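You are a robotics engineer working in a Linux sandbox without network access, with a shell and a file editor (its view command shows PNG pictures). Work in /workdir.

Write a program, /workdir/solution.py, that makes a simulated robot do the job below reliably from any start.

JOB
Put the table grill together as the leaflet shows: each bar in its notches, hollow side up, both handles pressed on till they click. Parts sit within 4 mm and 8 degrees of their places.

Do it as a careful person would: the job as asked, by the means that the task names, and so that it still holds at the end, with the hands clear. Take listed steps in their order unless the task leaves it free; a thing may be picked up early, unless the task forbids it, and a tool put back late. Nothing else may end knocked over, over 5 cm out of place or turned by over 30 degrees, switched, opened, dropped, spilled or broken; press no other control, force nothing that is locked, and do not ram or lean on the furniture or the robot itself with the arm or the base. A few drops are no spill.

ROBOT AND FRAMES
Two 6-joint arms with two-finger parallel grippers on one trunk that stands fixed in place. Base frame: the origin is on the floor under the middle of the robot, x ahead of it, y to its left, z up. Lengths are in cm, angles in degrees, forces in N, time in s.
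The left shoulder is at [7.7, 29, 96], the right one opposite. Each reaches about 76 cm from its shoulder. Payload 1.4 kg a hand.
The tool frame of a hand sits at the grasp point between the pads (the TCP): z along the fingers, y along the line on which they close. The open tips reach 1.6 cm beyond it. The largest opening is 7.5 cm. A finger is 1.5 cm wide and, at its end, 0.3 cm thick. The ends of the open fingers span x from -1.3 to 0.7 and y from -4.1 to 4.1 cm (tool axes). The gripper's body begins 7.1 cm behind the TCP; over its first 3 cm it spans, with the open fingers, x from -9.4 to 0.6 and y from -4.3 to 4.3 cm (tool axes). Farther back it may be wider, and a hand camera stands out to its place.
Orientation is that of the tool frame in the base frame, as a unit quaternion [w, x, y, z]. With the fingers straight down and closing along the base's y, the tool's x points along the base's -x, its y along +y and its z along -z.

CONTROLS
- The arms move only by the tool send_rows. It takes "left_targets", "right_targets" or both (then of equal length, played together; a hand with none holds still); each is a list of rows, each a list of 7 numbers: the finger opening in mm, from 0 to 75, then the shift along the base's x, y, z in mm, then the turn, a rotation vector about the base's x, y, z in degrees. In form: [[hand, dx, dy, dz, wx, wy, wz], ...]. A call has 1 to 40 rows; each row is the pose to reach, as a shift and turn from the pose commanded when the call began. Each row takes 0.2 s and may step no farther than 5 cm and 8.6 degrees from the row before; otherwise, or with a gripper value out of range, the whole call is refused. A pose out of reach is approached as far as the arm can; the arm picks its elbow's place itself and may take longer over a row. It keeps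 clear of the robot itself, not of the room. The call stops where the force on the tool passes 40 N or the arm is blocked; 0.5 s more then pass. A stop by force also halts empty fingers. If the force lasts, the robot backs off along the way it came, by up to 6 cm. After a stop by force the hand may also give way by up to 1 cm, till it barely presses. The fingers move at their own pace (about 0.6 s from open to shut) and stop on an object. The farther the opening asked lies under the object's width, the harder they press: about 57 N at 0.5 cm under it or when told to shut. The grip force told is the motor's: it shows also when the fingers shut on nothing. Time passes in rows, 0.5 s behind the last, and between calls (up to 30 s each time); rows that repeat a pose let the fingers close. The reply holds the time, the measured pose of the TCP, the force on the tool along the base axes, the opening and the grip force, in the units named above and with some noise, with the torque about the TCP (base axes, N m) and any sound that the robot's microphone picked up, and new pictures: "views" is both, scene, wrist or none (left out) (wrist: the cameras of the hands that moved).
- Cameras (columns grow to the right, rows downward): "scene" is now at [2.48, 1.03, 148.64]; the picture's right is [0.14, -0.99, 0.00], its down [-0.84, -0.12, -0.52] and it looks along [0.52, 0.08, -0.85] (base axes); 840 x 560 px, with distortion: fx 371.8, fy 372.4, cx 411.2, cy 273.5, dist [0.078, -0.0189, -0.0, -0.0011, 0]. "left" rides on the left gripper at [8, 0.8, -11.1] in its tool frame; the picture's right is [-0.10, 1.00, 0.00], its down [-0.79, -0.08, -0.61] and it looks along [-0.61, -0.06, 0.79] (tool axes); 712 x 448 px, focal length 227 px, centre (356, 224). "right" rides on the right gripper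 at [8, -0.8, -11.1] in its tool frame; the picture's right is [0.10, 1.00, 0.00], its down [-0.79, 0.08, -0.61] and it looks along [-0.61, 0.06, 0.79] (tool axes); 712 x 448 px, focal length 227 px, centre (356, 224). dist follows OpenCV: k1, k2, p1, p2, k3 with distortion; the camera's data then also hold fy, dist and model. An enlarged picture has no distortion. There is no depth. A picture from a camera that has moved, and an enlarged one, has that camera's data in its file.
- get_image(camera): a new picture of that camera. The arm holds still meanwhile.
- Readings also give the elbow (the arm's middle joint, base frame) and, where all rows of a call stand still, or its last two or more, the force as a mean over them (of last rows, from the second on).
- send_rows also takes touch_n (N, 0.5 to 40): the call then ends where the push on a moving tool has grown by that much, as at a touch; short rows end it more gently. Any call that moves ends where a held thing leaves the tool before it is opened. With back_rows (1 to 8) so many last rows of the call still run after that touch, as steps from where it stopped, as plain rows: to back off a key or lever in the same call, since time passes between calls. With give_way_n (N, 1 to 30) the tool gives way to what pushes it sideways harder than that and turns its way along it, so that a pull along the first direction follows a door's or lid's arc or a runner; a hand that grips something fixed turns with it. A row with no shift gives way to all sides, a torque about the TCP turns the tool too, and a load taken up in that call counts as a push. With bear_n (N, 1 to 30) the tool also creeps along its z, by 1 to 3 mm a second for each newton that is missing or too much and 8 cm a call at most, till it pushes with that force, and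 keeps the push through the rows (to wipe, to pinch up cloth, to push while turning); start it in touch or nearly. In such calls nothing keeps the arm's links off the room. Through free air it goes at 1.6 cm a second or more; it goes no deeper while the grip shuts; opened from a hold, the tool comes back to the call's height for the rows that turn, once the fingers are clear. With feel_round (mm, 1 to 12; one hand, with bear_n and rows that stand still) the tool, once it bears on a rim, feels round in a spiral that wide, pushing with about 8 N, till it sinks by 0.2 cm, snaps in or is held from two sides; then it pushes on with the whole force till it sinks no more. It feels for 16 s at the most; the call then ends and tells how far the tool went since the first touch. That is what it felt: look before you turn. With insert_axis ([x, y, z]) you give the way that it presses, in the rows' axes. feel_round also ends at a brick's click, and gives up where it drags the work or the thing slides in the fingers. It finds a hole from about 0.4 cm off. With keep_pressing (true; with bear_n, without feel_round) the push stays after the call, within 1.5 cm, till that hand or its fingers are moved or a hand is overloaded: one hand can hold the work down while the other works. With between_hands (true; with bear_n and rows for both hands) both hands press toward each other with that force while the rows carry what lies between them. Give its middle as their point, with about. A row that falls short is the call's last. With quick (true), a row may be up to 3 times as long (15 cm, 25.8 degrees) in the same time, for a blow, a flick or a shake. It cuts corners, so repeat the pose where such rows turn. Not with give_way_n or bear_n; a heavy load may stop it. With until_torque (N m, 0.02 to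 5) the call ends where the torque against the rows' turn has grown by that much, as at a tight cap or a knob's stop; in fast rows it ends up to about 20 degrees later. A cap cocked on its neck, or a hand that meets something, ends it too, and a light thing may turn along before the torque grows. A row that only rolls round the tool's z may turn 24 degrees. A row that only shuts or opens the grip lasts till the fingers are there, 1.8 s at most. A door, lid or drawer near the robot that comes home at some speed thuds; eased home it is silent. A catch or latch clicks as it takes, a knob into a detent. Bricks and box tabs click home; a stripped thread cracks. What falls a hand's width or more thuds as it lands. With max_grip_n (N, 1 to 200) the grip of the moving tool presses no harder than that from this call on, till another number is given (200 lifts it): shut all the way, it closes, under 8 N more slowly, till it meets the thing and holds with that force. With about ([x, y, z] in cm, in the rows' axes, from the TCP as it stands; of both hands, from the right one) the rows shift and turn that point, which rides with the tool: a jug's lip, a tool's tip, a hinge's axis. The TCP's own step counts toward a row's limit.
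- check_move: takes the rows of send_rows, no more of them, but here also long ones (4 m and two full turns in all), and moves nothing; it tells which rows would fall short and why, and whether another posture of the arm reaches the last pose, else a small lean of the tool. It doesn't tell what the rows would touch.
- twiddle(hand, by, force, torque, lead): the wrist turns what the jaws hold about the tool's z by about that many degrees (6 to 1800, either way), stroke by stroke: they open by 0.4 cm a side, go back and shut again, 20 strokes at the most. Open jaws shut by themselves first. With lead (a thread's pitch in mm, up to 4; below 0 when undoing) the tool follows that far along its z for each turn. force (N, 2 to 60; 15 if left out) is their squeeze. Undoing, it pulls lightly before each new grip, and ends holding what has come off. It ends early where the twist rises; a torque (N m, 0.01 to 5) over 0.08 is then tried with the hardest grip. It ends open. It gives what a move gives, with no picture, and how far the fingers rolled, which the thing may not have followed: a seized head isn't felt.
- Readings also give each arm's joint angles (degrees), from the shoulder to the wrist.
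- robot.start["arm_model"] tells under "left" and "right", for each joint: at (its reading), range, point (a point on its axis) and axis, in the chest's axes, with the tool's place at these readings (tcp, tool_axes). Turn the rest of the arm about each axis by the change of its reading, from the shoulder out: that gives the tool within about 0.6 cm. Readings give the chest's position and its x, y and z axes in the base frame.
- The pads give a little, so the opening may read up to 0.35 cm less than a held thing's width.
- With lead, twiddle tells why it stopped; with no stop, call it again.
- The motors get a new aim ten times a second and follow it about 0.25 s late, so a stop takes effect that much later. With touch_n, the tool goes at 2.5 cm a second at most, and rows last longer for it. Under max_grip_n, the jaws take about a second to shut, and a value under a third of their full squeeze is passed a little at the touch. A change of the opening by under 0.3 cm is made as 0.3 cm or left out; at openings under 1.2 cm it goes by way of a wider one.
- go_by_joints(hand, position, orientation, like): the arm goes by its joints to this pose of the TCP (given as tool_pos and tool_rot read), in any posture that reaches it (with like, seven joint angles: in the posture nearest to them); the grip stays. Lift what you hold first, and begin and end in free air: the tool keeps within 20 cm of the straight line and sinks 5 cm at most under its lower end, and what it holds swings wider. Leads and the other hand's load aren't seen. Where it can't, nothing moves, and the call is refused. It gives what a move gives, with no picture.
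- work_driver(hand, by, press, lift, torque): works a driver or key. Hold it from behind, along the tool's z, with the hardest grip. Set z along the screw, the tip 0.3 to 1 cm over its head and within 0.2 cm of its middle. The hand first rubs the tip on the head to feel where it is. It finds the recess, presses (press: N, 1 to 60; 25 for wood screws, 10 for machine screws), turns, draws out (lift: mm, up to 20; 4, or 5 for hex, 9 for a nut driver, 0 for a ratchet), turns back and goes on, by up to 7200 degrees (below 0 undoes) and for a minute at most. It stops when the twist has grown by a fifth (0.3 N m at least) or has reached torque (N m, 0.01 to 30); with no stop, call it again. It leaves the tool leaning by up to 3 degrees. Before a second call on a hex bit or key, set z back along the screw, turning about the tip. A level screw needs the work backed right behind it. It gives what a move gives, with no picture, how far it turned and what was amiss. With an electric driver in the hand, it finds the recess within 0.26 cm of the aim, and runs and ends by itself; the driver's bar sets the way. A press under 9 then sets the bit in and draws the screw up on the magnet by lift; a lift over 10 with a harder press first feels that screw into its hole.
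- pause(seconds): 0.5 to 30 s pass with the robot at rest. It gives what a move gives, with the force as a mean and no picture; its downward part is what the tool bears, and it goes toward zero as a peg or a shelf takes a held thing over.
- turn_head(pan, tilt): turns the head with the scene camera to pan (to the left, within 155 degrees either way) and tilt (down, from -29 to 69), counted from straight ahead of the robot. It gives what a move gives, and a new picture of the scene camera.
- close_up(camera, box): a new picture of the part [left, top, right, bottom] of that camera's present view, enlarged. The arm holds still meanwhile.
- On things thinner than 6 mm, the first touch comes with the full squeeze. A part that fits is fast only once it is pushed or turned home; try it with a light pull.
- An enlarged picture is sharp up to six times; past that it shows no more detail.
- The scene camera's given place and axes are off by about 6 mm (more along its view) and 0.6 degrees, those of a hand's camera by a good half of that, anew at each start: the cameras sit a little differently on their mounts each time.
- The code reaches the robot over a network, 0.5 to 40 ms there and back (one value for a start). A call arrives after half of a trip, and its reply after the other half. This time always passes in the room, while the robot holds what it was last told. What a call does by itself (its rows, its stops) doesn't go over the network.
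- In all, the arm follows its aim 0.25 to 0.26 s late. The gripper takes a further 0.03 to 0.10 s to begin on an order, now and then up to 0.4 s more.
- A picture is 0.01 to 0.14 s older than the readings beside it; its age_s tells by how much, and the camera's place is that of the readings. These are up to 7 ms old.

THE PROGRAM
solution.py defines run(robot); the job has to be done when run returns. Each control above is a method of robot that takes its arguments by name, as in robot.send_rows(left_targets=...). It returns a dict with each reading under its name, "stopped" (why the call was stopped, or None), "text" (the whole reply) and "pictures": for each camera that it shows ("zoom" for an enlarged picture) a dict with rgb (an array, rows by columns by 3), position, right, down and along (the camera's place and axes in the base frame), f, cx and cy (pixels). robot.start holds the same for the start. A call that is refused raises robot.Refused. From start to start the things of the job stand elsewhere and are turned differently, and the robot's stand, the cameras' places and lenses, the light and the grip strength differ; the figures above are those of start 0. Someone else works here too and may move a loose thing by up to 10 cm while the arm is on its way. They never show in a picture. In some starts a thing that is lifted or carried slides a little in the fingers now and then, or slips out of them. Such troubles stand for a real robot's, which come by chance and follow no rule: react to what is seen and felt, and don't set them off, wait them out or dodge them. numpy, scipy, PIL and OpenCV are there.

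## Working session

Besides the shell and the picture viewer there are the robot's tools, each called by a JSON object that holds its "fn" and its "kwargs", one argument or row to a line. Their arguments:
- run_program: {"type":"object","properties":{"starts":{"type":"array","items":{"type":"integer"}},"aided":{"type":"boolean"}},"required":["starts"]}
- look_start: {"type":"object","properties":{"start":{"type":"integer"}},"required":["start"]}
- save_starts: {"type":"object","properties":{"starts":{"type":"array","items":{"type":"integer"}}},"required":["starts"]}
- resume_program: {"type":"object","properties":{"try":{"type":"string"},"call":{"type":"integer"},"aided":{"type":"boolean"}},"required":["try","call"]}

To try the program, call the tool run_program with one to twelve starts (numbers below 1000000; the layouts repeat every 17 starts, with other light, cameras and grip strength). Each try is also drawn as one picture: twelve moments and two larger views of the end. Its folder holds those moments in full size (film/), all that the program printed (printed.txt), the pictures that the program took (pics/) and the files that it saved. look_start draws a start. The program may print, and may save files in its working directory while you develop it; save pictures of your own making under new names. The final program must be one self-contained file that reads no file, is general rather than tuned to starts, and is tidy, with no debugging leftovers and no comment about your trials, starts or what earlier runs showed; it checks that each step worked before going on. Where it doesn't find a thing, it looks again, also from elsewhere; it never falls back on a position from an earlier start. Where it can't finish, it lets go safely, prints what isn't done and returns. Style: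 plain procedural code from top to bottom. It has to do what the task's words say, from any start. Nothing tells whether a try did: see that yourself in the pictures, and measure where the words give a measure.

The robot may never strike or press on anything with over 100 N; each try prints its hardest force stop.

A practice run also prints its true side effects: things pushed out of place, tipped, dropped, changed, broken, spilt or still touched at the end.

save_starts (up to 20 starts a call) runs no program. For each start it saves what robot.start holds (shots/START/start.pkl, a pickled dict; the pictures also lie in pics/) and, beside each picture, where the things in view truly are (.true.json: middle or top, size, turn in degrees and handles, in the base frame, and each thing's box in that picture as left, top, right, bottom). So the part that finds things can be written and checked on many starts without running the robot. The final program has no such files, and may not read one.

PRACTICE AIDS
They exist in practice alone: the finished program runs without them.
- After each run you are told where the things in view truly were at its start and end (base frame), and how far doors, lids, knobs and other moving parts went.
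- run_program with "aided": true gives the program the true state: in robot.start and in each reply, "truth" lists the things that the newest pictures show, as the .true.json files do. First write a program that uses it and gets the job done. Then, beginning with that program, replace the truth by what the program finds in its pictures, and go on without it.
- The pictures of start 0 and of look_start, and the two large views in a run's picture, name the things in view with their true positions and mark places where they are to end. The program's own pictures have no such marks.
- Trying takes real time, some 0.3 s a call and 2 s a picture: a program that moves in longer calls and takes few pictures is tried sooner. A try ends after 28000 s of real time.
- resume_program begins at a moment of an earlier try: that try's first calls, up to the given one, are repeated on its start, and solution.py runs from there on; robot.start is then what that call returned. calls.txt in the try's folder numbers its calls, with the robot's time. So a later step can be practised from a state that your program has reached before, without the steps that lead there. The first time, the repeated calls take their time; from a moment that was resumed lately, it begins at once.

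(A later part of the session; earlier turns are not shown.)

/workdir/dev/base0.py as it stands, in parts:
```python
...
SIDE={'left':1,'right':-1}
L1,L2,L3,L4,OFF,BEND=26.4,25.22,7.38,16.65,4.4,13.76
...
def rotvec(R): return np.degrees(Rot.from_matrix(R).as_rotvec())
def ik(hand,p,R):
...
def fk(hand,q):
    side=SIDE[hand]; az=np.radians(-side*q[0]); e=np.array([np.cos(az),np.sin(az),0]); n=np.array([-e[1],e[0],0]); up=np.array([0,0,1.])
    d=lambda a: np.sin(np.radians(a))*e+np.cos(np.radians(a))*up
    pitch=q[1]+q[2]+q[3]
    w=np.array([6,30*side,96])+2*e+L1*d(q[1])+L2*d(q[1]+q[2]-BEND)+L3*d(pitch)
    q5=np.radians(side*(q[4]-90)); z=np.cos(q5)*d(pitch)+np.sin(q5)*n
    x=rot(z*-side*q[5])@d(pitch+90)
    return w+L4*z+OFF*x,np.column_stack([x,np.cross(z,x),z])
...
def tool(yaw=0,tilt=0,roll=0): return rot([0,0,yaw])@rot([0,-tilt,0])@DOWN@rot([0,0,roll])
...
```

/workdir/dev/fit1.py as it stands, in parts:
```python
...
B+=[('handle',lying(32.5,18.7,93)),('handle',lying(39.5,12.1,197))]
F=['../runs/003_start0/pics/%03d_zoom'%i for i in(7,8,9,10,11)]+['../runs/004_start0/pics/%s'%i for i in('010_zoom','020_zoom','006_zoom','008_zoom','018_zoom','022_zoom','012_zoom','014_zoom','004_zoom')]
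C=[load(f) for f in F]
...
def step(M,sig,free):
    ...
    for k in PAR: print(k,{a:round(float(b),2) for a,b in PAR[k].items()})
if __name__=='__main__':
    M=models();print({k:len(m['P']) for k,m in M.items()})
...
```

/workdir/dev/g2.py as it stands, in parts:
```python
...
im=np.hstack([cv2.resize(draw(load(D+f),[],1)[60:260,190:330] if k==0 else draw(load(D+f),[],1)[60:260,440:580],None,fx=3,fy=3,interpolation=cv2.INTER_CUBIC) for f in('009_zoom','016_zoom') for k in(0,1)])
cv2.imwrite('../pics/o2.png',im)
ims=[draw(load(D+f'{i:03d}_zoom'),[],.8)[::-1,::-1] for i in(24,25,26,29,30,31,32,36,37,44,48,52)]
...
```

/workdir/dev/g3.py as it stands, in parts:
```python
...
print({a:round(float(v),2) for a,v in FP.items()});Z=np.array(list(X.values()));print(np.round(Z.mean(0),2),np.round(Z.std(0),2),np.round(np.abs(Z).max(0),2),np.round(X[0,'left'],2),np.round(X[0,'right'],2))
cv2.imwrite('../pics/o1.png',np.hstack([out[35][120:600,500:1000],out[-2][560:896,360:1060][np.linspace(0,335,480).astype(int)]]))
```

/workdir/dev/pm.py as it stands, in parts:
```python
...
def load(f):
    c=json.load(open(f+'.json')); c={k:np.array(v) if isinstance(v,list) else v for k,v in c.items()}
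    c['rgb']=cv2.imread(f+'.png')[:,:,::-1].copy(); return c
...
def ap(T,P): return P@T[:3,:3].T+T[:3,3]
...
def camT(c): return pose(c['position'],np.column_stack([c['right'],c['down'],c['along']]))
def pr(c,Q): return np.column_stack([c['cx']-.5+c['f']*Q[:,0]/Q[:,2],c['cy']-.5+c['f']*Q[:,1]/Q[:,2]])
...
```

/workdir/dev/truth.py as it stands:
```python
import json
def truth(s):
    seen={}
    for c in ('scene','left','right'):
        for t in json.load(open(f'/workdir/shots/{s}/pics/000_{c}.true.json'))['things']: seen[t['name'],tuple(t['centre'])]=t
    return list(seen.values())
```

{"fn": "run_program", "kwargs": {
  "starts": [9,10,11,12,13,14,15,16]
}}

```text
start 9: the program ran to its end; ended at 5 s after 5 calls; force stops 0; side effects: none; picture: runs/007_start9/film.png
truly, at the start (base frame, cm): table grill middle [55.1, 5.0, 79.2], turned -90.0 degrees; ash pan middle [61.3, 36.9, 75.1], turned -79.0 degrees; coal grate middle [69.1, -23.7, 75.1], turned -173.0 degrees; grease cup middle [38.8, 2.9, 75.8], turned -156.0 degrees; grease gutter middle [31.2, 0.6, 74.8], turned -89.0 degrees; grill bar middle [41.5, 24.5, 75.0], turned -90.0 degrees; grill bar middle [39.3, 28.1, 75.0], turned -90.0 degrees; grill bar middle [40.2, 35.5, 75.0], turned -68.0 degrees; grill bar middle [41.7, -14.8, 75.0], turned -97.0 degrees; grill bar middle [39.4, -20.3, 75.0], turned -94.0 degrees; grill bar middle [41.8, -29.6, 75.0], turned -81.0 degrees; wooden handle middle [41.7, 20.1, 75.5], turned -173.0 degrees; wooden handle middle [39.0, 12.6, 75.5], turned -156.0 degrees; long mixer tube middle [40.0, -42.0, 77.7], turned -90.0 degrees
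truly, at the end (base frame, cm): table grill middle [55.1, 5.0, 79.2], turned -90.0 degrees; ash pan middle [61.3, 36.9, 75.1], turned -79.0 degrees; coal grate middle [69.1, -23.7, 75.1], turned -173.0 degrees; grease cup middle [38.8, 2.9, 75.8], turned -156.0 degrees; grease gutter middle [31.2, 0.6, 74.8], turned -89.0 degrees; grill bar middle [41.5, 24.5, 75.0], turned -90.0 degrees; grill bar middle [39.3, 28.1, 75.0], turned -90.0 degrees; grill bar middle [40.2, 35.5, 75.0], turned -68.0 degrees; grill bar middle [41.7, -14.8, 75.0], turned -97.0 degrees; grill bar middle [39.4, -20.3, 75.0], turned -94.0 degrees; grill bar middle [41.8, -29.6, 75.0], turned -81.0 degrees; wooden handle middle [41.7, 20.1, 75.5], turned -173.0 degrees; wooden handle middle [39.0, 12.6, 75.5], turned -156.0 degrees; brass jet middle [38.0, -58.0, 75.1], turned -90.0 degrees; brass jet middle [38.0, -64.0, 75.1], turned -90.0 degrees; short mixer tube middle [38.0, -50.0, 76.5], turned -90.0 degrees
4.7 4.2 4.0

start 10: the program ran to its end; ended at 3 s after 5 calls; force stops 0; side effects: none; picture: runs/007_start10/film.png
truly, at the start (base frame, cm): table grill middle [59.6, -3.5, 79.2], turned -91.0 degrees; ash pan middle [66.5, 26.0, 75.1], turned -91.0 degrees; coal grate middle [76.3, -32.9, 75.1], turned -6.0 degrees; grease cup middle [44.5, -4.0, 75.8], turned 44.0 degrees; grease gutter middle [37.2, 0.7, 74.8], turned -97.0 degrees; grill bar middle [48.9, 33.6, 75.0], turned -77.0 degrees; grill bar middle [45.4, 19.9, 75.0], turned -91.0 degrees; grill bar middle [48.8, 24.6, 75.0], turned -85.0 degrees; grill bar middle [49.8, -25.2, 75.0], turned -87.0 degrees; grill bar middle [46.5, -29.5, 75.0], turned -90.0 degrees; grill bar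 middle [48.8, -38.0, 75.0], turned -82.0 degrees; wooden handle middle [43.3, 15.3, 75.5], turned -29.0 degrees; wooden handle middle [41.0, -16.5, 75.5], turned 162.0 degrees; long mixer tube middle [45.0, -52.0, 77.7], turned -90.0 degrees; short mixer tube middle [43.0, -60.0, 76.5], turned -90.0 degrees; long mixer tube middle [52.0, -57.0, 77.7], turned -90.0 degrees
truly, at the end (base frame, cm): table grill middle [59.6, -3.5, 79.2], turned -91.0 degrees; ash pan middle [66.5, 26.0, 75.1], turned -91.0 degrees; coal grate middle [76.3, -32.9, 75.1], turned -6.0 degrees; grease cup middle [44.5, -4.0, 75.8], turned 44.0 degrees; grease gutter middle [37.2, 0.7, 74.8], turned -97.0 degrees; grill bar middle [48.9, 33.6, 75.0], turned -77.0 degrees; grill bar middle [45.4, 19.9, 75.0], turned -91.0 degrees; grill bar middle [48.8, 24.6, 75.0], turned -85.0 degrees; grill bar middle [49.8, -25.2, 75.0], turned -87.0 degrees; grill bar middle [46.5, -29.5, 75.0], turned -90.0 degrees; grill bar middle [48.8, -38.0, 75.0], turned -82.0 degrees; wooden handle middle [43.3, 15.3, 75.5], turned -29.0 degrees; wooden handle middle [41.0, -16.5, 75.5], turned 162.0 degrees; short mixer tube middle [43.0, -60.0, 76.5], turned -90.0 degrees; long mixer tube middle [45.0, -52.0, 77.7], turned -90.0 degrees; brass jet middle [43.0, -68.0, 75.1], turned -90.0 degrees
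3.0 5.6 7.7

start 11: the program ran to its end; ended at 5 s after 5 calls; force stops 0; side effects: none; picture: runs/007_start11/film.png
truly, at the start (base frame, cm): table grill middle [60.1, 5.0, 79.2], turned -90.0 degrees; ash pan middle [64.2, 33.3, 75.1], turned -89.0 degrees; coal grate middle [67.7, -25.1, 75.1], turned 86.0 degrees; grease cup middle [46.1, 9.6, 75.8], turned 180.0 degrees; grease gutter middle [40.2, 7.2, 74.8], turned -91.0 degrees; grill bar middle [46.7, 25.0, 75.0], turned -87.0 degrees; grill bar middle [46.4, 30.7, 75.0], turned -91.0 degrees; grill bar middle [46.5, 34.5, 75.0], turned -90.0 degrees; grill bar middle [45.5, -14.8, 75.0], turned -89.0 degrees; grill bar middle [46.3, -22.0, 75.0], turned -84.0 degrees; grill bar middle [45.2, -30.7, 75.0], turned 67.0 degrees; wooden handle middle [51.6, 46.5, 75.5], turned -8.0 degrees; wooden handle middle [38.8, 44.4, 75.5], turned 106.0 degrees; long mixer tube middle [45.0, -42.0, 77.7], turned -90.0 degrees
truly, at the end (base frame, cm): table grill middle [60.1, 5.0, 79.2], turned -90.0 degrees; ash pan middle [64.2, 33.3, 75.1], turned -89.0 degrees; coal grate middle [67.7, -25.1, 75.1], turned 86.0 degrees; grease cup middle [46.1, 9.6, 75.8], turned 180.0 degrees; grease gutter middle [40.2, 7.2, 74.8], turned -91.0 degrees; grill bar middle [46.7, 25.0, 75.0], turned -87.0 degrees; grill bar middle [46.4, 30.7, 75.0], turned -91.0 degrees; grill bar middle [46.5, 34.5, 75.0], turned -90.0 degrees; grill bar middle [45.5, -14.8, 75.0], turned -89.0 degrees; grill bar middle [46.3, -22.0, 75.0], turned -84.0 degrees; grill bar middle [45.2, -30.7, 75.0], turned 67.0 degrees; wooden handle middle [51.6, 46.5, 75.5], turned -8.0 degrees; wooden handle middle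 [38.8, 44.4, 75.5], turned 106.0 degrees; brass jet middle [43.0, -58.0, 75.1], turned -90.0 degrees; short mixer tube middle [43.0, -50.0, 76.5], turned -90.0 degrees; brass jet middle [43.0, -64.0, 75.1], turned -90.0 degrees
4.6 5.3 7.9

start 12: the program ran to its end; ended at 4 s after 5 calls; force stops 0; side effects: none; picture: runs/007_start12/film.png
truly, at the start (base frame, cm): table grill middle [56.4, 4.8, 79.2], turned -94.0 degrees; ash pan middle [61.6, 33.7, 75.1], turned -94.0 degrees; coal grate middle [68.7, -30.1, 75.1], turned -80.0 degrees; grease cup middle [41.1, -10.3, 75.8], turned -82.0 degrees; grease gutter middle [31.6, 10.1, 74.8], turned 80.0 degrees; grill bar middle [41.5, 24.5, 75.0], turned -90.0 degrees; grill bar middle [42.5, 30.0, 75.0], turned -95.0 degrees; grill bar middle [40.4, 35.9, 75.0], turned -93.0 degrees; grill bar middle [48.5, -35.7, 75.0], turned 91.0 degrees; grill bar middle [43.4, -16.3, 75.0], turned -98.0 degrees; grill bar middle [43.2, -27.3, 75.0], turned -66.0 degrees; wooden handle middle [46.1, 45.2, 75.5], turned 53.0 degrees; wooden handle middle [41.0, 1.6, 75.5], turned -69.0 degrees; long mixer tube middle [40.0, -42.0, 77.7], turned -90.0 degrees; short mixer tube middle [38.0, -50.0, 76.5], turned -90.0 degrees; long mixer tube middle [47.0, -47.0, 77.7], turned -90.0 degrees
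truly, at the end (base frame, cm): table grill middle [56.4, 4.8, 79.2], turned -94.0 degrees; ash pan middle [61.6, 33.7, 75.1], turned -94.0 degrees; coal grate middle [68.7, -30.1, 75.1], turned -80.0 degrees; grease cup middle [41.1, -10.3, 75.8], turned -82.0 degrees; grease gutter middle [31.6, 10.1, 74.8], turned 80.0 degrees; grill bar middle [41.5, 24.5, 75.0], turned -90.0 degrees; grill bar middle [42.5, 30.0, 75.0], turned -95.0 degrees; grill bar middle [40.4, 35.9, 75.0], turned -93.0 degrees; grill bar middle [48.5, -35.7, 75.0], turned 91.0 degrees; grill bar middle [43.4, -16.3, 75.0], turned -98.0 degrees; grill bar middle [43.2, -27.3, 75.0], turned -66.0 degrees; wooden handle middle [46.1, 45.2, 75.5], turned 53.0 degrees; wooden handle middle [41.0, 1.6, 75.5], turned -69.0 degrees; short mixer tube middle [38.0, -50.0, 76.5], turned -90.0 degrees; brass jet middle [38.0, -58.0, 75.1], turned -90.0 degrees; brass jet middle [38.0, -64.0, 75.1], turned -90.0 degrees
4.2 5.6 7.8

start 13: the program ran to its end; ended at 4 s after 5 calls; force stops 0; side effects: none; picture: runs/007_start13/film.png
truly, at the start (base frame, cm): table grill middle [60.0, 0.0, 79.2], turned -90.0 degrees; ash pan middle [65.6, 27.9, 75.1], turned -83.0 degrees; coal grate middle [77.3, -31.8, 75.1], turned 88.0 degrees; grease cup middle [54.3, -38.9, 75.8], turned 134.0 degrees; grease gutter middle [38.3, -4.1, 74.8], turned -96.0 degrees; grill bar middle [45.9, 20.0, 75.0], turned -86.0 degrees; grill bar middle [44.5, 28.0, 75.0], turned -98.0 degrees; grill bar middle [50.7, 41.5, 75.0], turned -92.0 degrees; grill bar middle [44.4, -20.3, 75.0], turned -87.0 degrees; grill bar middle [46.2, -24.7, 75.0], turned -88.0 degrees; grill bar middle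 [53.8, -31.0, 75.0], turned -90.0 degrees; wooden handle middle [45.1, -1.4, 75.5], turned -167.0 degrees; wooden handle middle [37.8, 12.3, 75.5], turned -130.0 degrees; long mixer tube middle [45.0, -47.0, 77.7], turned -90.0 degrees; short mixer tube middle [43.0, -55.0, 76.5], turned -90.0 degrees; brass jet middle [43.0, -63.0, 75.1], turned -90.0 degrees
truly, at the end (base frame, cm): table grill middle [60.0, 0.0, 79.2], turned -90.0 degrees; ash pan middle [65.6, 27.9, 75.1], turned -83.0 degrees; coal grate middle [77.3, -31.8, 75.1], turned 88.0 degrees; grease cup middle [54.3, -38.9, 75.8], turned 134.0 degrees; grease gutter middle [38.3, -4.1, 74.8], turned -96.0 degrees; grill bar middle [45.9, 20.0, 75.0], turned -86.0 degrees; grill bar middle [44.5, 28.0, 75.0], turned -98.0 degrees; grill bar middle [50.7, 41.5, 75.0], turned -92.0 degrees; grill bar middle [44.4, -20.3, 75.0], turned -87.0 degrees; grill bar middle [46.2, -24.7, 75.0], turned -88.0 degrees; grill bar middle [53.8, -31.0, 75.0], turned -90.0 degrees; wooden handle middle [45.1, -1.4, 75.5], turned -167.0 degrees; wooden handle middle [37.8, 12.3, 75.5], turned -130.0 degrees; short mixer tube middle [43.0, -55.0, 76.5], turned -90.0 degrees; brass jet middle [43.0, -63.0, 75.1], turned -90.0 degrees; brass jet middle [43.0, -69.0, 75.1], turned -90.0 degrees
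3.9 5.2 4.8

start 14: the program ran to its end; ended at 4 s after 5 calls; force stops 0; side effects: none; picture: runs/007_start14/film.png
truly, at the start (base frame, cm): table grill middle [59.5, 14.4, 79.2], turned -90.0 degrees; ash pan middle [67.5, 45.1, 75.1], turned -92.0 degrees; coal grate middle [77.8, -13.9, 75.1], turned 173.0 degrees; grease cup middle [44.8, 11.7, 75.8], turned 9.0 degrees; grease gutter middle [38.6, 15.1, 74.8], turned -91.0 degrees; grill bar middle [46.4, 53.1, 75.0], turned 117.0 degrees; grill bar middle [46.6, 40.1, 75.0], turned -86.0 degrees; grill bar middle [46.5, 44.5, 75.0], turned -90.0 degrees; grill bar middle [49.5, -5.8, 75.0], turned -91.0 degrees; grill bar middle [55.3, -14.2, 75.0], turned -89.0 degrees; grill bar middle [53.4, -24.2, 75.0], turned -99.0 degrees; wooden handle middle [45.0, 33.7, 75.5], turned 174.0 degrees; wooden handle middle [39.7, 0.2, 75.5], turned 173.0 degrees; short mixer tube middle [43.0, -40.0, 76.5], turned -90.0 degrees; long mixer tube middle [45.0, -32.0, 77.7], turned -90.0 degrees; brass jet middle [43.0, -48.0, 75.1], turned -90.0 degrees
truly, at the end (base frame, cm): table grill middle [59.5, 14.4, 79.2], turned -90.0 degrees; ash pan middle [67.5, 45.1, 75.1], turned -92.0 degrees; coal grate middle [77.8, -13.9, 75.1], turned 173.0 degrees; grease cup middle [44.8, 11.7, 75.8], turned 9.0 degrees; grease gutter middle [38.6, 15.1, 74.8], turned -91.0 degrees; grill bar middle [46.4, 53.1, 75.0], turned 117.0 degrees; grill bar middle [46.6, 40.1, 75.0], turned -86.0 degrees; grill bar middle [46.5, 44.5, 75.0], turned -90.0 degrees; grill bar middle [49.5, -5.8, 75.0], turned -91.0 degrees; grill bar middle [55.3, -14.2, 75.0], turned -89.0 degrees; grill bar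 middle [53.4, -24.2, 75.0], turned -99.0 degrees; wooden handle middle [45.0, 33.7, 75.5], turned 174.0 degrees; wooden handle middle [39.7, 0.2, 75.5], turned 173.0 degrees; brass jet middle [43.0, -60.0, 75.1], turned -90.0 degrees; brass jet middle [43.0, -54.0, 75.1], turned -90.0 degrees; brass jet middle [43.0, -48.0, 75.1], turned -90.0 degrees
4.3 3.6 5.1

start 15: the program ran to its end; ended at 4 s after 5 calls; force stops 0; side effects: none; picture: runs/007_start15/film.png
truly, at the start (base frame, cm): table grill middle [56.9, 4.4, 79.2], turned -90.0 degrees; ash pan middle [62.3, 34.1, 75.1], turned -89.0 degrees; coal grate middle [69.0, -29.7, 75.1], turned -178.0 degrees; grease cup middle [40.7, -6.9, 75.8], turned 102.0 degrees; grease gutter middle [31.6, 5.5, 74.8], turned -93.0 degrees; grill bar middle [41.5, 24.5, 75.0], turned -90.0 degrees; grill bar middle [44.9, 31.6, 75.0], turned -90.0 degrees; grill bar middle [43.9, 42.0, 75.0], turned 131.0 degrees; grill bar middle [39.1, -15.2, 75.0], turned -91.0 degrees; grill bar middle [43.7, -23.4, 75.0], turned -87.0 degrees; grill bar middle [40.6, -31.5, 75.0], turned -104.0 degrees; wooden handle middle [39.8, 14.5, 75.5], turned -77.0 degrees; wooden handle middle [39.5, 4.5, 75.5], turned -27.0 degrees; long mixer tube middle [40.0, -42.0, 77.7], turned -90.0 degrees; short mixer tube middle [38.0, -50.0, 76.5], turned -90.0 degrees; long mixer tube middle [47.0, -47.0, 77.7], turned -90.0 degrees
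truly, at the end (base frame, cm): table grill middle [56.9, 4.4, 79.2], turned -90.0 degrees; ash pan middle [62.3, 34.1, 75.1], turned -89.0 degrees; coal grate middle [69.0, -29.7, 75.1], turned -178.0 degrees; grease cup middle [40.7, -6.9, 75.8], turned 102.0 degrees; grease gutter middle [31.6, 5.5, 74.8], turned -93.0 degrees; grill bar middle [41.5, 24.5, 75.0], turned -90.0 degrees; grill bar middle [44.9, 31.6, 75.0], turned -90.0 degrees; grill bar middle [43.9, 42.0, 75.0], turned 131.0 degrees; grill bar middle [39.1, -15.2, 75.0], turned -91.0 degrees; grill bar middle [43.7, -23.4, 75.0], turned -87.0 degrees; grill bar middle [40.6, -31.5, 75.0], turned -104.0 degrees; wooden handle middle [39.8, 14.5, 75.5], turned -77.0 degrees; wooden handle middle [39.5, 4.5, 75.5], turned -27.0 degrees; brass jet middle [38.0, -58.0, 75.1], turned -90.0 degrees; brass jet middle [38.0, -64.0, 75.1], turned -90.0 degrees; short mixer tube middle [38.0, -50.0, 76.5], turned -90.0 degrees
4.1 3.7 4.7

start 16: the program ran to its end; ended at 4 s after 5 calls; force stops 0; side effects: none; picture: runs/007_start16/film.png
truly, at the start (base frame, cm): table grill middle [54.9, 9.3, 79.2], turned -89.0 degrees; ash pan middle [60.6, 43.4, 75.1], turned -97.0 degrees; coal grate middle [66.0, -24.9, 75.1], turned 34.0 degrees; grease cup middle [40.0, 16.4, 75.8], turned -66.0 degrees; grease gutter middle [31.5, 8.0, 74.8], turned -91.0 degrees; grill bar middle [44.4, 29.1, 75.0], turned -90.0 degrees; grill bar middle [39.3, 33.1, 75.0], turned -89.0 degrees; grill bar middle [42.2, 45.5, 75.0], turned -27.0 degrees; grill bar middle [41.5, -9.5, 75.0], turned -90.0 degrees; grill bar middle [39.9, -16.3, 75.0], turned -98.0 degrees; grill bar middle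 [40.4, -28.1, 75.0], turned 86.0 degrees; wooden handle middle [32.8, 39.8, 75.5], turned 178.0 degrees; wooden handle middle [39.3, -3.1, 75.5], turned 93.0 degrees; long mixer tube middle [40.0, -37.0, 77.7], turned -90.0 degrees; short mixer tube middle [38.0, -45.0, 76.5], turned -90.0 degrees; long mixer tube middle [47.0, -42.0, 77.7], turned -90.0 degrees
truly, at the end (base frame, cm): table grill middle [54.9, 9.3, 79.2], turned -89.0 degrees; ash pan middle [60.6, 43.4, 75.1], turned -97.0 degrees; coal grate middle [66.0, -24.9, 75.1], turned 34.0 degrees; grease cup middle [40.0, 16.4, 75.8], turned -66.0 degrees; grease gutter middle [31.5, 8.0, 74.8], turned -91.0 degrees; grill bar middle [44.4, 29.1, 75.0], turned -90.0 degrees; grill bar middle [39.3, 33.1, 75.0], turned -89.0 degrees; grill bar middle [42.2, 45.5, 75.0], turned -27.0 degrees; grill bar middle [41.5, -9.5, 75.0], turned -90.0 degrees; grill bar middle [39.9, -16.3, 75.0], turned -98.0 degrees; grill bar middle [40.4, -28.1, 75.0], turned 86.0 degrees; wooden handle middle [32.8, 39.8, 75.5], turned 178.0 degrees; wooden handle middle [39.3, -3.1, 75.5], turned 93.0 degrees; brass jet middle [38.0, -59.0, 75.1], turned -90.0 degrees; brass jet middle [38.0, -53.0, 75.1], turned -90.0 degrees; brass jet middle [38.0, -65.0, 75.1], turned -90.0 degrees
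4.1 4.2 4.4
```

```bash
cd /workdir && ls runs/007_start9 runs/007_start9/pics && cat runs/007_start9/pics/*zoom.json | head -c 1500; python3 -c "
import cv2,numpy as np,glob
fs=sorted(glob.glob('runs/007_start10/pics/*.png'));print(fs)
ims=[cv2.imread(f) for f in fs];print([i.shape for i in ims])
z=[i for f,i in zip(fs,ims) if 'zoom' in f]
H=max(i.shape[0] for i in z)
cv2.imwrite('pics/o1.png',np.hstack([cv2.copyMakeBorder(i,0,H-i.shape[0],0,0,0) for i in z]))
"
```

```text
runs/007_start9:
calls.txt
film
film.png
pics
printed.txt
solution.py

runs/007_start9/pics:
000_left.json
000_left.png
000_right.json
000_right.png
000_scene.json
000_scene.png
003_scene.json
003_scene.png
004_zoom.json
004_zoom.png
005_zoom.json
005_zoom.png
{"position": [2.95, -0.01, 149.08], "right": [-0.0003, -1.0, 0.0], "down": [-0.8186, 0.0002, -0.5743], "along": [0.5743, -0.0002, -0.8186], "f": 899.4, "cx": 804.7, "cy": 252.1, "age_s": 0.041}{"position": [2.95, -0.01, 149.08], "right": [-0.0003, -1.0, 0.0], "down": [-0.8186, 0.0002, -0.5743], "along": [0.5743, -0.0002, -0.8186], "f": 900.7, "cx": 116.8, "cy": 252.1, "age_s": 0.048}['runs/007_start10/pics/000_left.png', 'runs/007_start10/pics/000_right.png', 'runs/007_start10/pics/000_scene.png', 'runs/007_start10/pics/003_scene.png', 'runs/007_start10/pics/004_zoom.png', 'runs/007_start10/pics/005_zoom.png']
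[(448, 712, 3), (448, 712, 3), (560, 840, 3), (560, 840, 3), (564, 840, 3), (564, 840, 3)]
```

View /workdir/pics/o1.png

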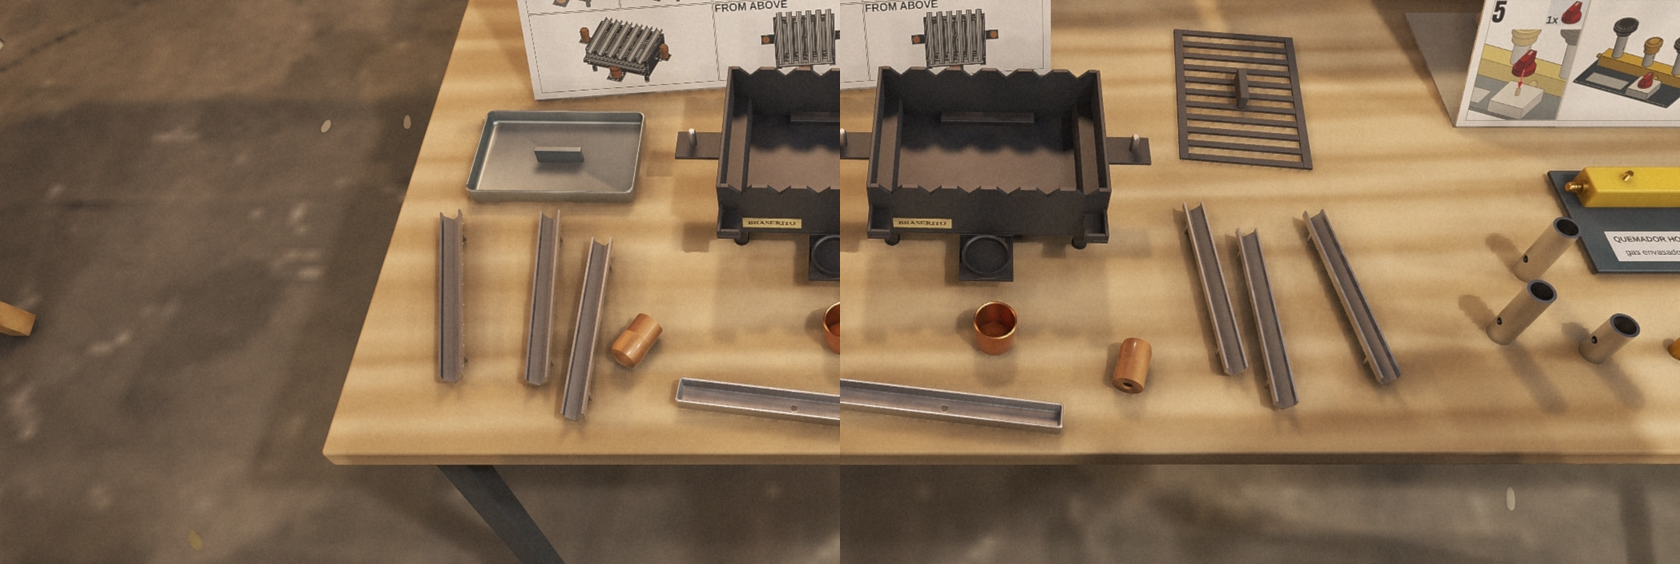

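View /workdir/runs/007_start10/film.png

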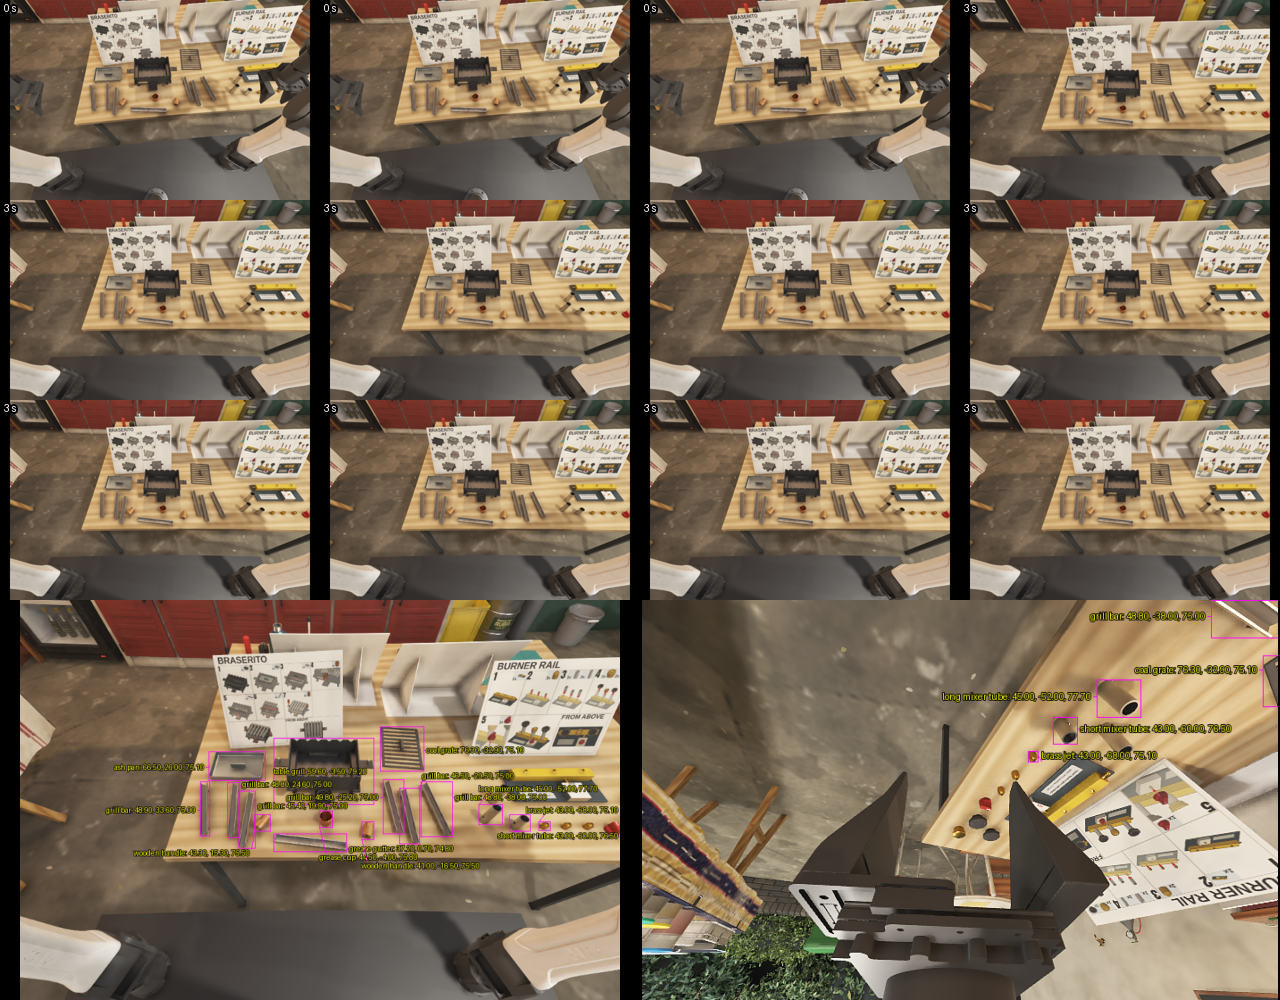

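```bash
cd /workdir && cat > dev/m1.py <<'E'
exec(open('pm.py').read())
import glob
def tiles(s):
    d=glob.glob(f'../runs/00[67]_start{s}')[0]
    return [load(d+'/pics/%03d_zoom'%i) for i in(4,5)]
def top(cs,z=75,res=.25):
    x,y=np.meshgrid(np.arange(95,22,-res),np.arange(66,-58,-res),indexing='ij');P=np.stack([x,y,x*0+z],-1).reshape(-1,3);out=0
    for c in cs:
        uv=pr(c,ap(np.linalg.inv(camT(c)),P)).reshape(*x.shape,2).astype(np.float32)
        im=cv2.remap(c['rgb'],uv[...,0],uv[...,1],cv2.INTER_LINEAR);out=np.where(im.sum(2,keepdims=True)>0,np.maximum(im,0),out) if np.isscalar(out) else np.where(out.sum(2,keepdims=True)>im.sum(2,keepdims=True)*1.3,out,im)
    return out.astype(np.uint8)
if __name__=='__main__':
    ims=[]
    for s in range(17):
        im=top(tiles(s))[:,:,::-1].copy();cv2.putText(im,str(s),(5,25),0,.9,(0,255,0),2);ims.append(im)
    ims.append(im*0)
    cv2.imwrite('../pics/o1.png',np.vstack([np.hstack(ims[i:i+3]) for i in range(0,9,3)]))
    cv2.imwrite('../pics/o2.png',np.vstack([np.hstack(ims[i:i+3]) for i in range(9,18,3)]))
E
cd dev && python3 m1.py
```

```text
(no output)
```

View /workdir/pics/o1.png

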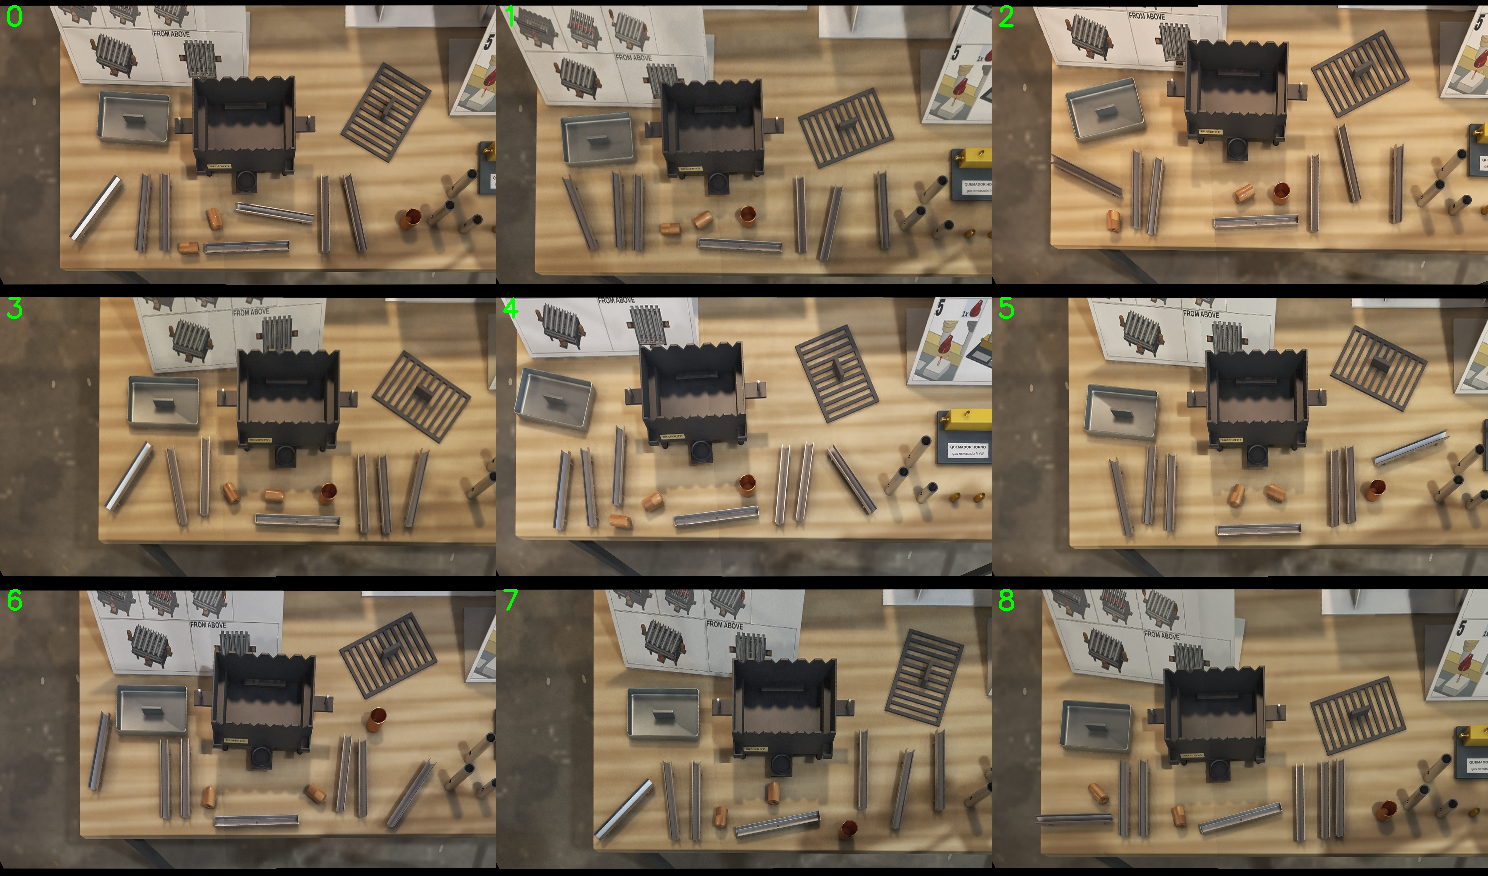

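View /workdir/pics/o2.png

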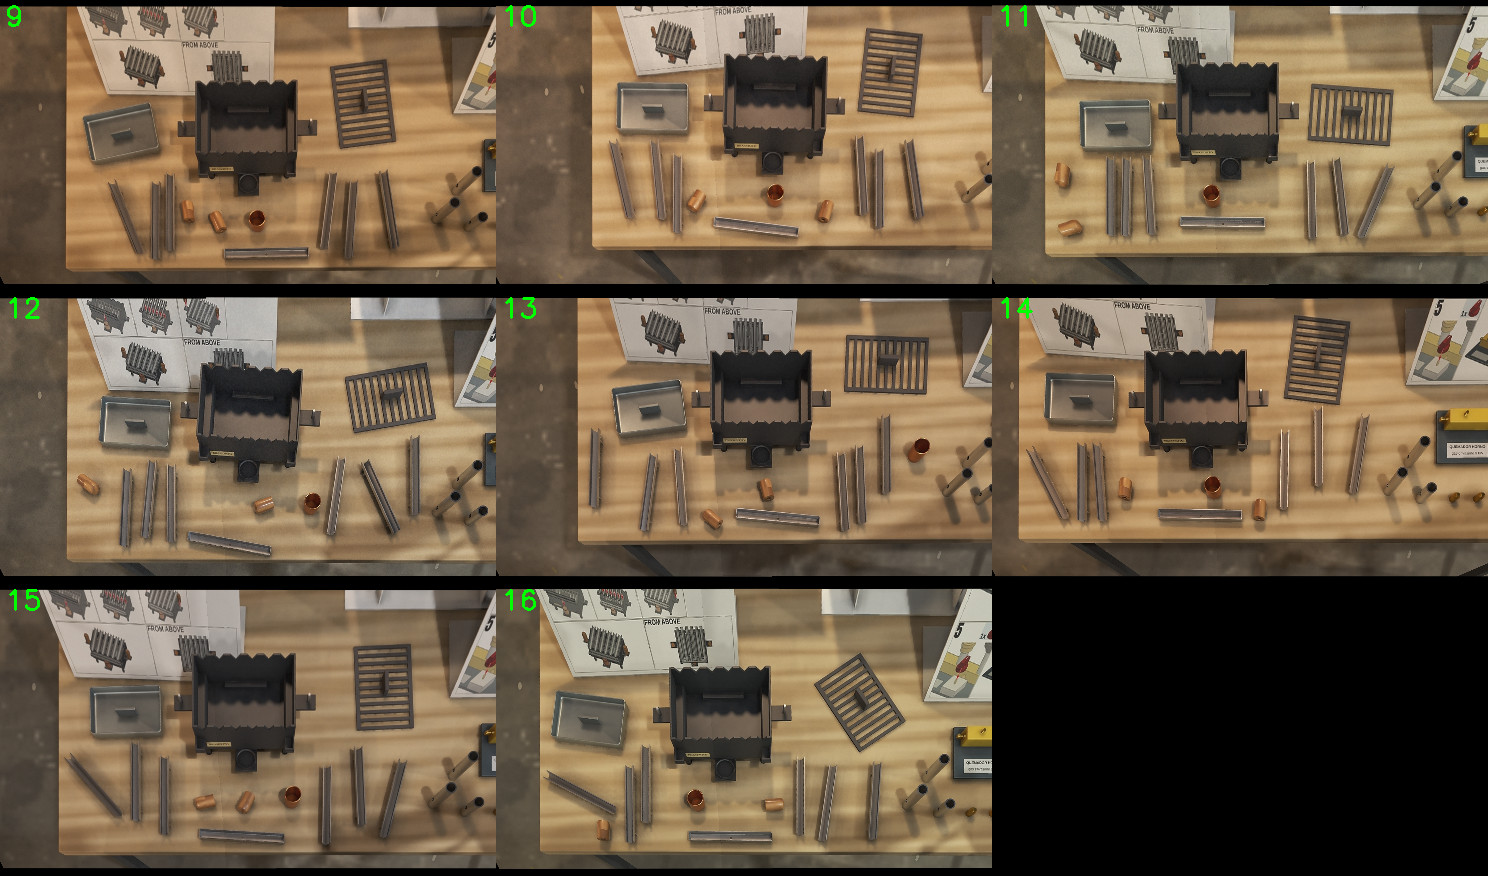

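```bash
cd /workdir && for s in 9 10 11 12 13 14 15 16; do stat -c '%n %w %y' runs/007_start$s/solution.py runs/007_start$s/pics/003_scene.png runs/007_start$s/film.png | cut -c1-120; done; cd dev; python3 -c "
from truth import truth
for s in range(17): print(s,[(t['name'][-4:],t.get('tilt')) for t in truth(s) if t.get('tilt')])
print(truth(0)[0]); print(truth(0)[-1])"; cat ../runs/007_start9/calls.txt
```

```text
runs/007_start9/solution.py 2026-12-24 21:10:02.387425860 +0000 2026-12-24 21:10:02.391727170 +0000
runs/007_start9/pics/003_scene.png 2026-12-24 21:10:12.091426270 +0000 1970-01-01 00:00:00.000000000 +0000
runs/007_start9/film.png 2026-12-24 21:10:28.803426975 +0000 1970-01-01 00:00:00.000000000 +0000
runs/007_start10/solution.py 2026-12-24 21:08:55.319423032 +0000 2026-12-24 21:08:55.322408518 +0000
runs/007_start10/pics/003_scene.png 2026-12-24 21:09:04.799423432 +0000 1970-01-01 00:00:00.000000000 +0000
runs/007_start10/film.png 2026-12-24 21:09:26.007424326 +0000 1970-01-01 00:00:00.000000000 +0000
runs/007_start11/solution.py 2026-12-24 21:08:54.107422981 +0000 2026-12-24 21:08:54.112638433 +0000
runs/007_start11/pics/003_scene.png 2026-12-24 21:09:04.947423438 +0000 1970-01-01 00:00:00.000000000 +0000
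runs/007_start11/film.png 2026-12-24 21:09:27.395424385 +0000 1970-01-01 00:00:00.000000000 +0000
runs/007_start12/solution.py 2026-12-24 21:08:54.343422991 +0000 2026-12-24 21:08:54.347503251 +0000
runs/007_start12/pics/003_scene.png 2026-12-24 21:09:05.131423446 +0000 1970-01-01 00:00:00.000000000 +0000
runs/007_start12/film.png 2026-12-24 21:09:27.059424370 +0000 1970-01-01 00:00:00.000000000 +0000
runs/007_start13/solution.py 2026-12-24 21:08:53.543422957 +0000 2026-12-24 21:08:53.546346498 +0000
runs/007_start13/pics/003_scene.png 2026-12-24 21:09:04.163423405 +0000 1970-01-01 00:00:00.000000000 +0000
runs/007_start13/film.png 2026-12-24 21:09:24.275424253 +0000 1970-01-01 00:00:00.000000000 +0000
runs/007_start14/solution.py 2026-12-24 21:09:57.127425639 +0000 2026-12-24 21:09:57.128016355 +0000
runs/007_start14/pics/003_scene.png 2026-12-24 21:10:06.187426021 +0000 1970-01-01 00:00:00.000000000 +0000
runs/007_start14/film.png 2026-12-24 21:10:23.807426764 +0000 1970-01-01 00:00:00.000000000 +0000
runs/007_start15/solution.py 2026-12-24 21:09:59.451425737 +0000 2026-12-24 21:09:59.456372570 +0000
runs/007_start15/pics/003_scene.png 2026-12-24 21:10:08.147426103 +0000 1970-01-01 00:00:00.000000000 +0000
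runs/007_start15/film.png 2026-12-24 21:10:24.527426794 +0000 1970-01-01 00:00:00.000000000 +0000
runs/007_start16/solution.py 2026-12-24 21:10:02.459425864 +0000 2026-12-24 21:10:02.462818271 +0000
runs/007_start16/pics/003_scene.png 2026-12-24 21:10:11.515426245 +0000 1970-01-01 00:00:00.000000000 +0000
runs/007_start16/film.png 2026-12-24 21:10:29.603427008 +0000 1970-01-01 00:00:00.000000000 +0000
0 [('ndle', 88), ('ndle', 88)]
1 [('ndle', 88), ('ndle', 88)]
2 [('ndle', 88), ('ndle', 88)]
3 [('ndle', 88), ('ndle', 88)]
4 [('ndle', 88), ('ndle', 88)]
5 [('ndle', 88), ('ndle', 88)]
6 [('ndle', 88), ('ndle', 88)]
7 [('ndle', 88), ('ndle', 88)]
8 [('ndle', 88), ('ndle', 88)]
9 [('ndle', 88), ('ndle', 88)]
10 [('ndle', 88), ('ndle', 88)]
11 [('ndle', 88), ('ndle', 88)]
12 [('ndle', 88), ('ndle', 88)]
13 [('ndle', 88), ('ndle', 88)]
14 [('ndle', 88), ('ndle', 88)]
15 [('ndle', 88), ('ndle', 88)]
16 [('ndle', 88), ('ndle', 88)]
{'name': 'table grill', 'centre': [55.8, 4.5, 79.2], 'size': [32.0, 20.7, 10.5], 'yaw': -89.0, 'tilt': 0, 'foot_top_z': [74.0, 84.5], 'box': [317, 234, 411, 327]}
{'name': 'long mixer tube', 'centre': [40.0, -42.0, 77.7], 'size': [2.5, 2.5, 7.5], 'yaw': -90.0, 'tilt': 0, 'foot_top_z': [74.0, 81.5], 'box': [110, 159, 164, 194]}
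1 1.8 s go_by_joints
2 3.8 s go_by_joints
3 4.9 s turn_head
4 4.9 s close_up
5 5.0 s close_up
```

```bash
cd /workdir
cat > dev/e4.py <<'E'
def run(robot):
    out=[];cmd={}
    q0={h:ik(h,np.array([60,SIDE[h]*20,94.]),tool(0,45))[0] for h in SIDE}
    for h in SIDE:
        p,R=fk(h,q0[h]); x,y,z,w=Rot.from_matrix(R).as_quat()
        r=robot.go_by_joints(hand=h,position=p.tolist(),orientation=[w,x,y,z]); cmd[h]=q0[h].copy()
    def mv(d,n,tag,hold=0):
        a={}
        for h in SIDE:
            p0,R0=fk(h,cmd[h]); q1=q0[h]+d
            P=[fk(h,cmd[h]+(q1-cmd[h])*min(1,(i+1)/n)) for i in range(n+hold)]; cmd[h]=q1
            a[h+'_targets']=[[40.,*map(float,(p-p0)*10),*map(float,rotvec(R@R0.T))] for p,R in P]
        r=robot.send_rows(views='none',**a); r.pop('pictures',None)
        out.append((tag,dict(cmd),r))
    s=np.array([1,-1,1,-1,1,1.])
    mv(-4*s,5,'a'); 
    for k in np.arange(-4,1,.2): mv(k*s,1,'up')
    for k in np.arange(1,-4,-.2): mv(k*s,1,'dn')
    for n in(3,8):
        for k in(0,3,4,5,2,1,0,-3): mv(k*s,n,'n%d'%n)
    mv(-3*s,3,'wait');mv(-3*s,10,'wait')
    for k in(5,10,15,20,25,30,33,36,39): 
        e=q0['left'][2]-BEND; k=min(k,e)
        mv(np.array([0,k/2-3,-k,k/2,0,0]),4,'str')
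    pickle.dump((q0,out),open('log.pkl','wb'))
E
cat dev/base0.py dev/e4.py > solution.py
```

```text
(no output)
```

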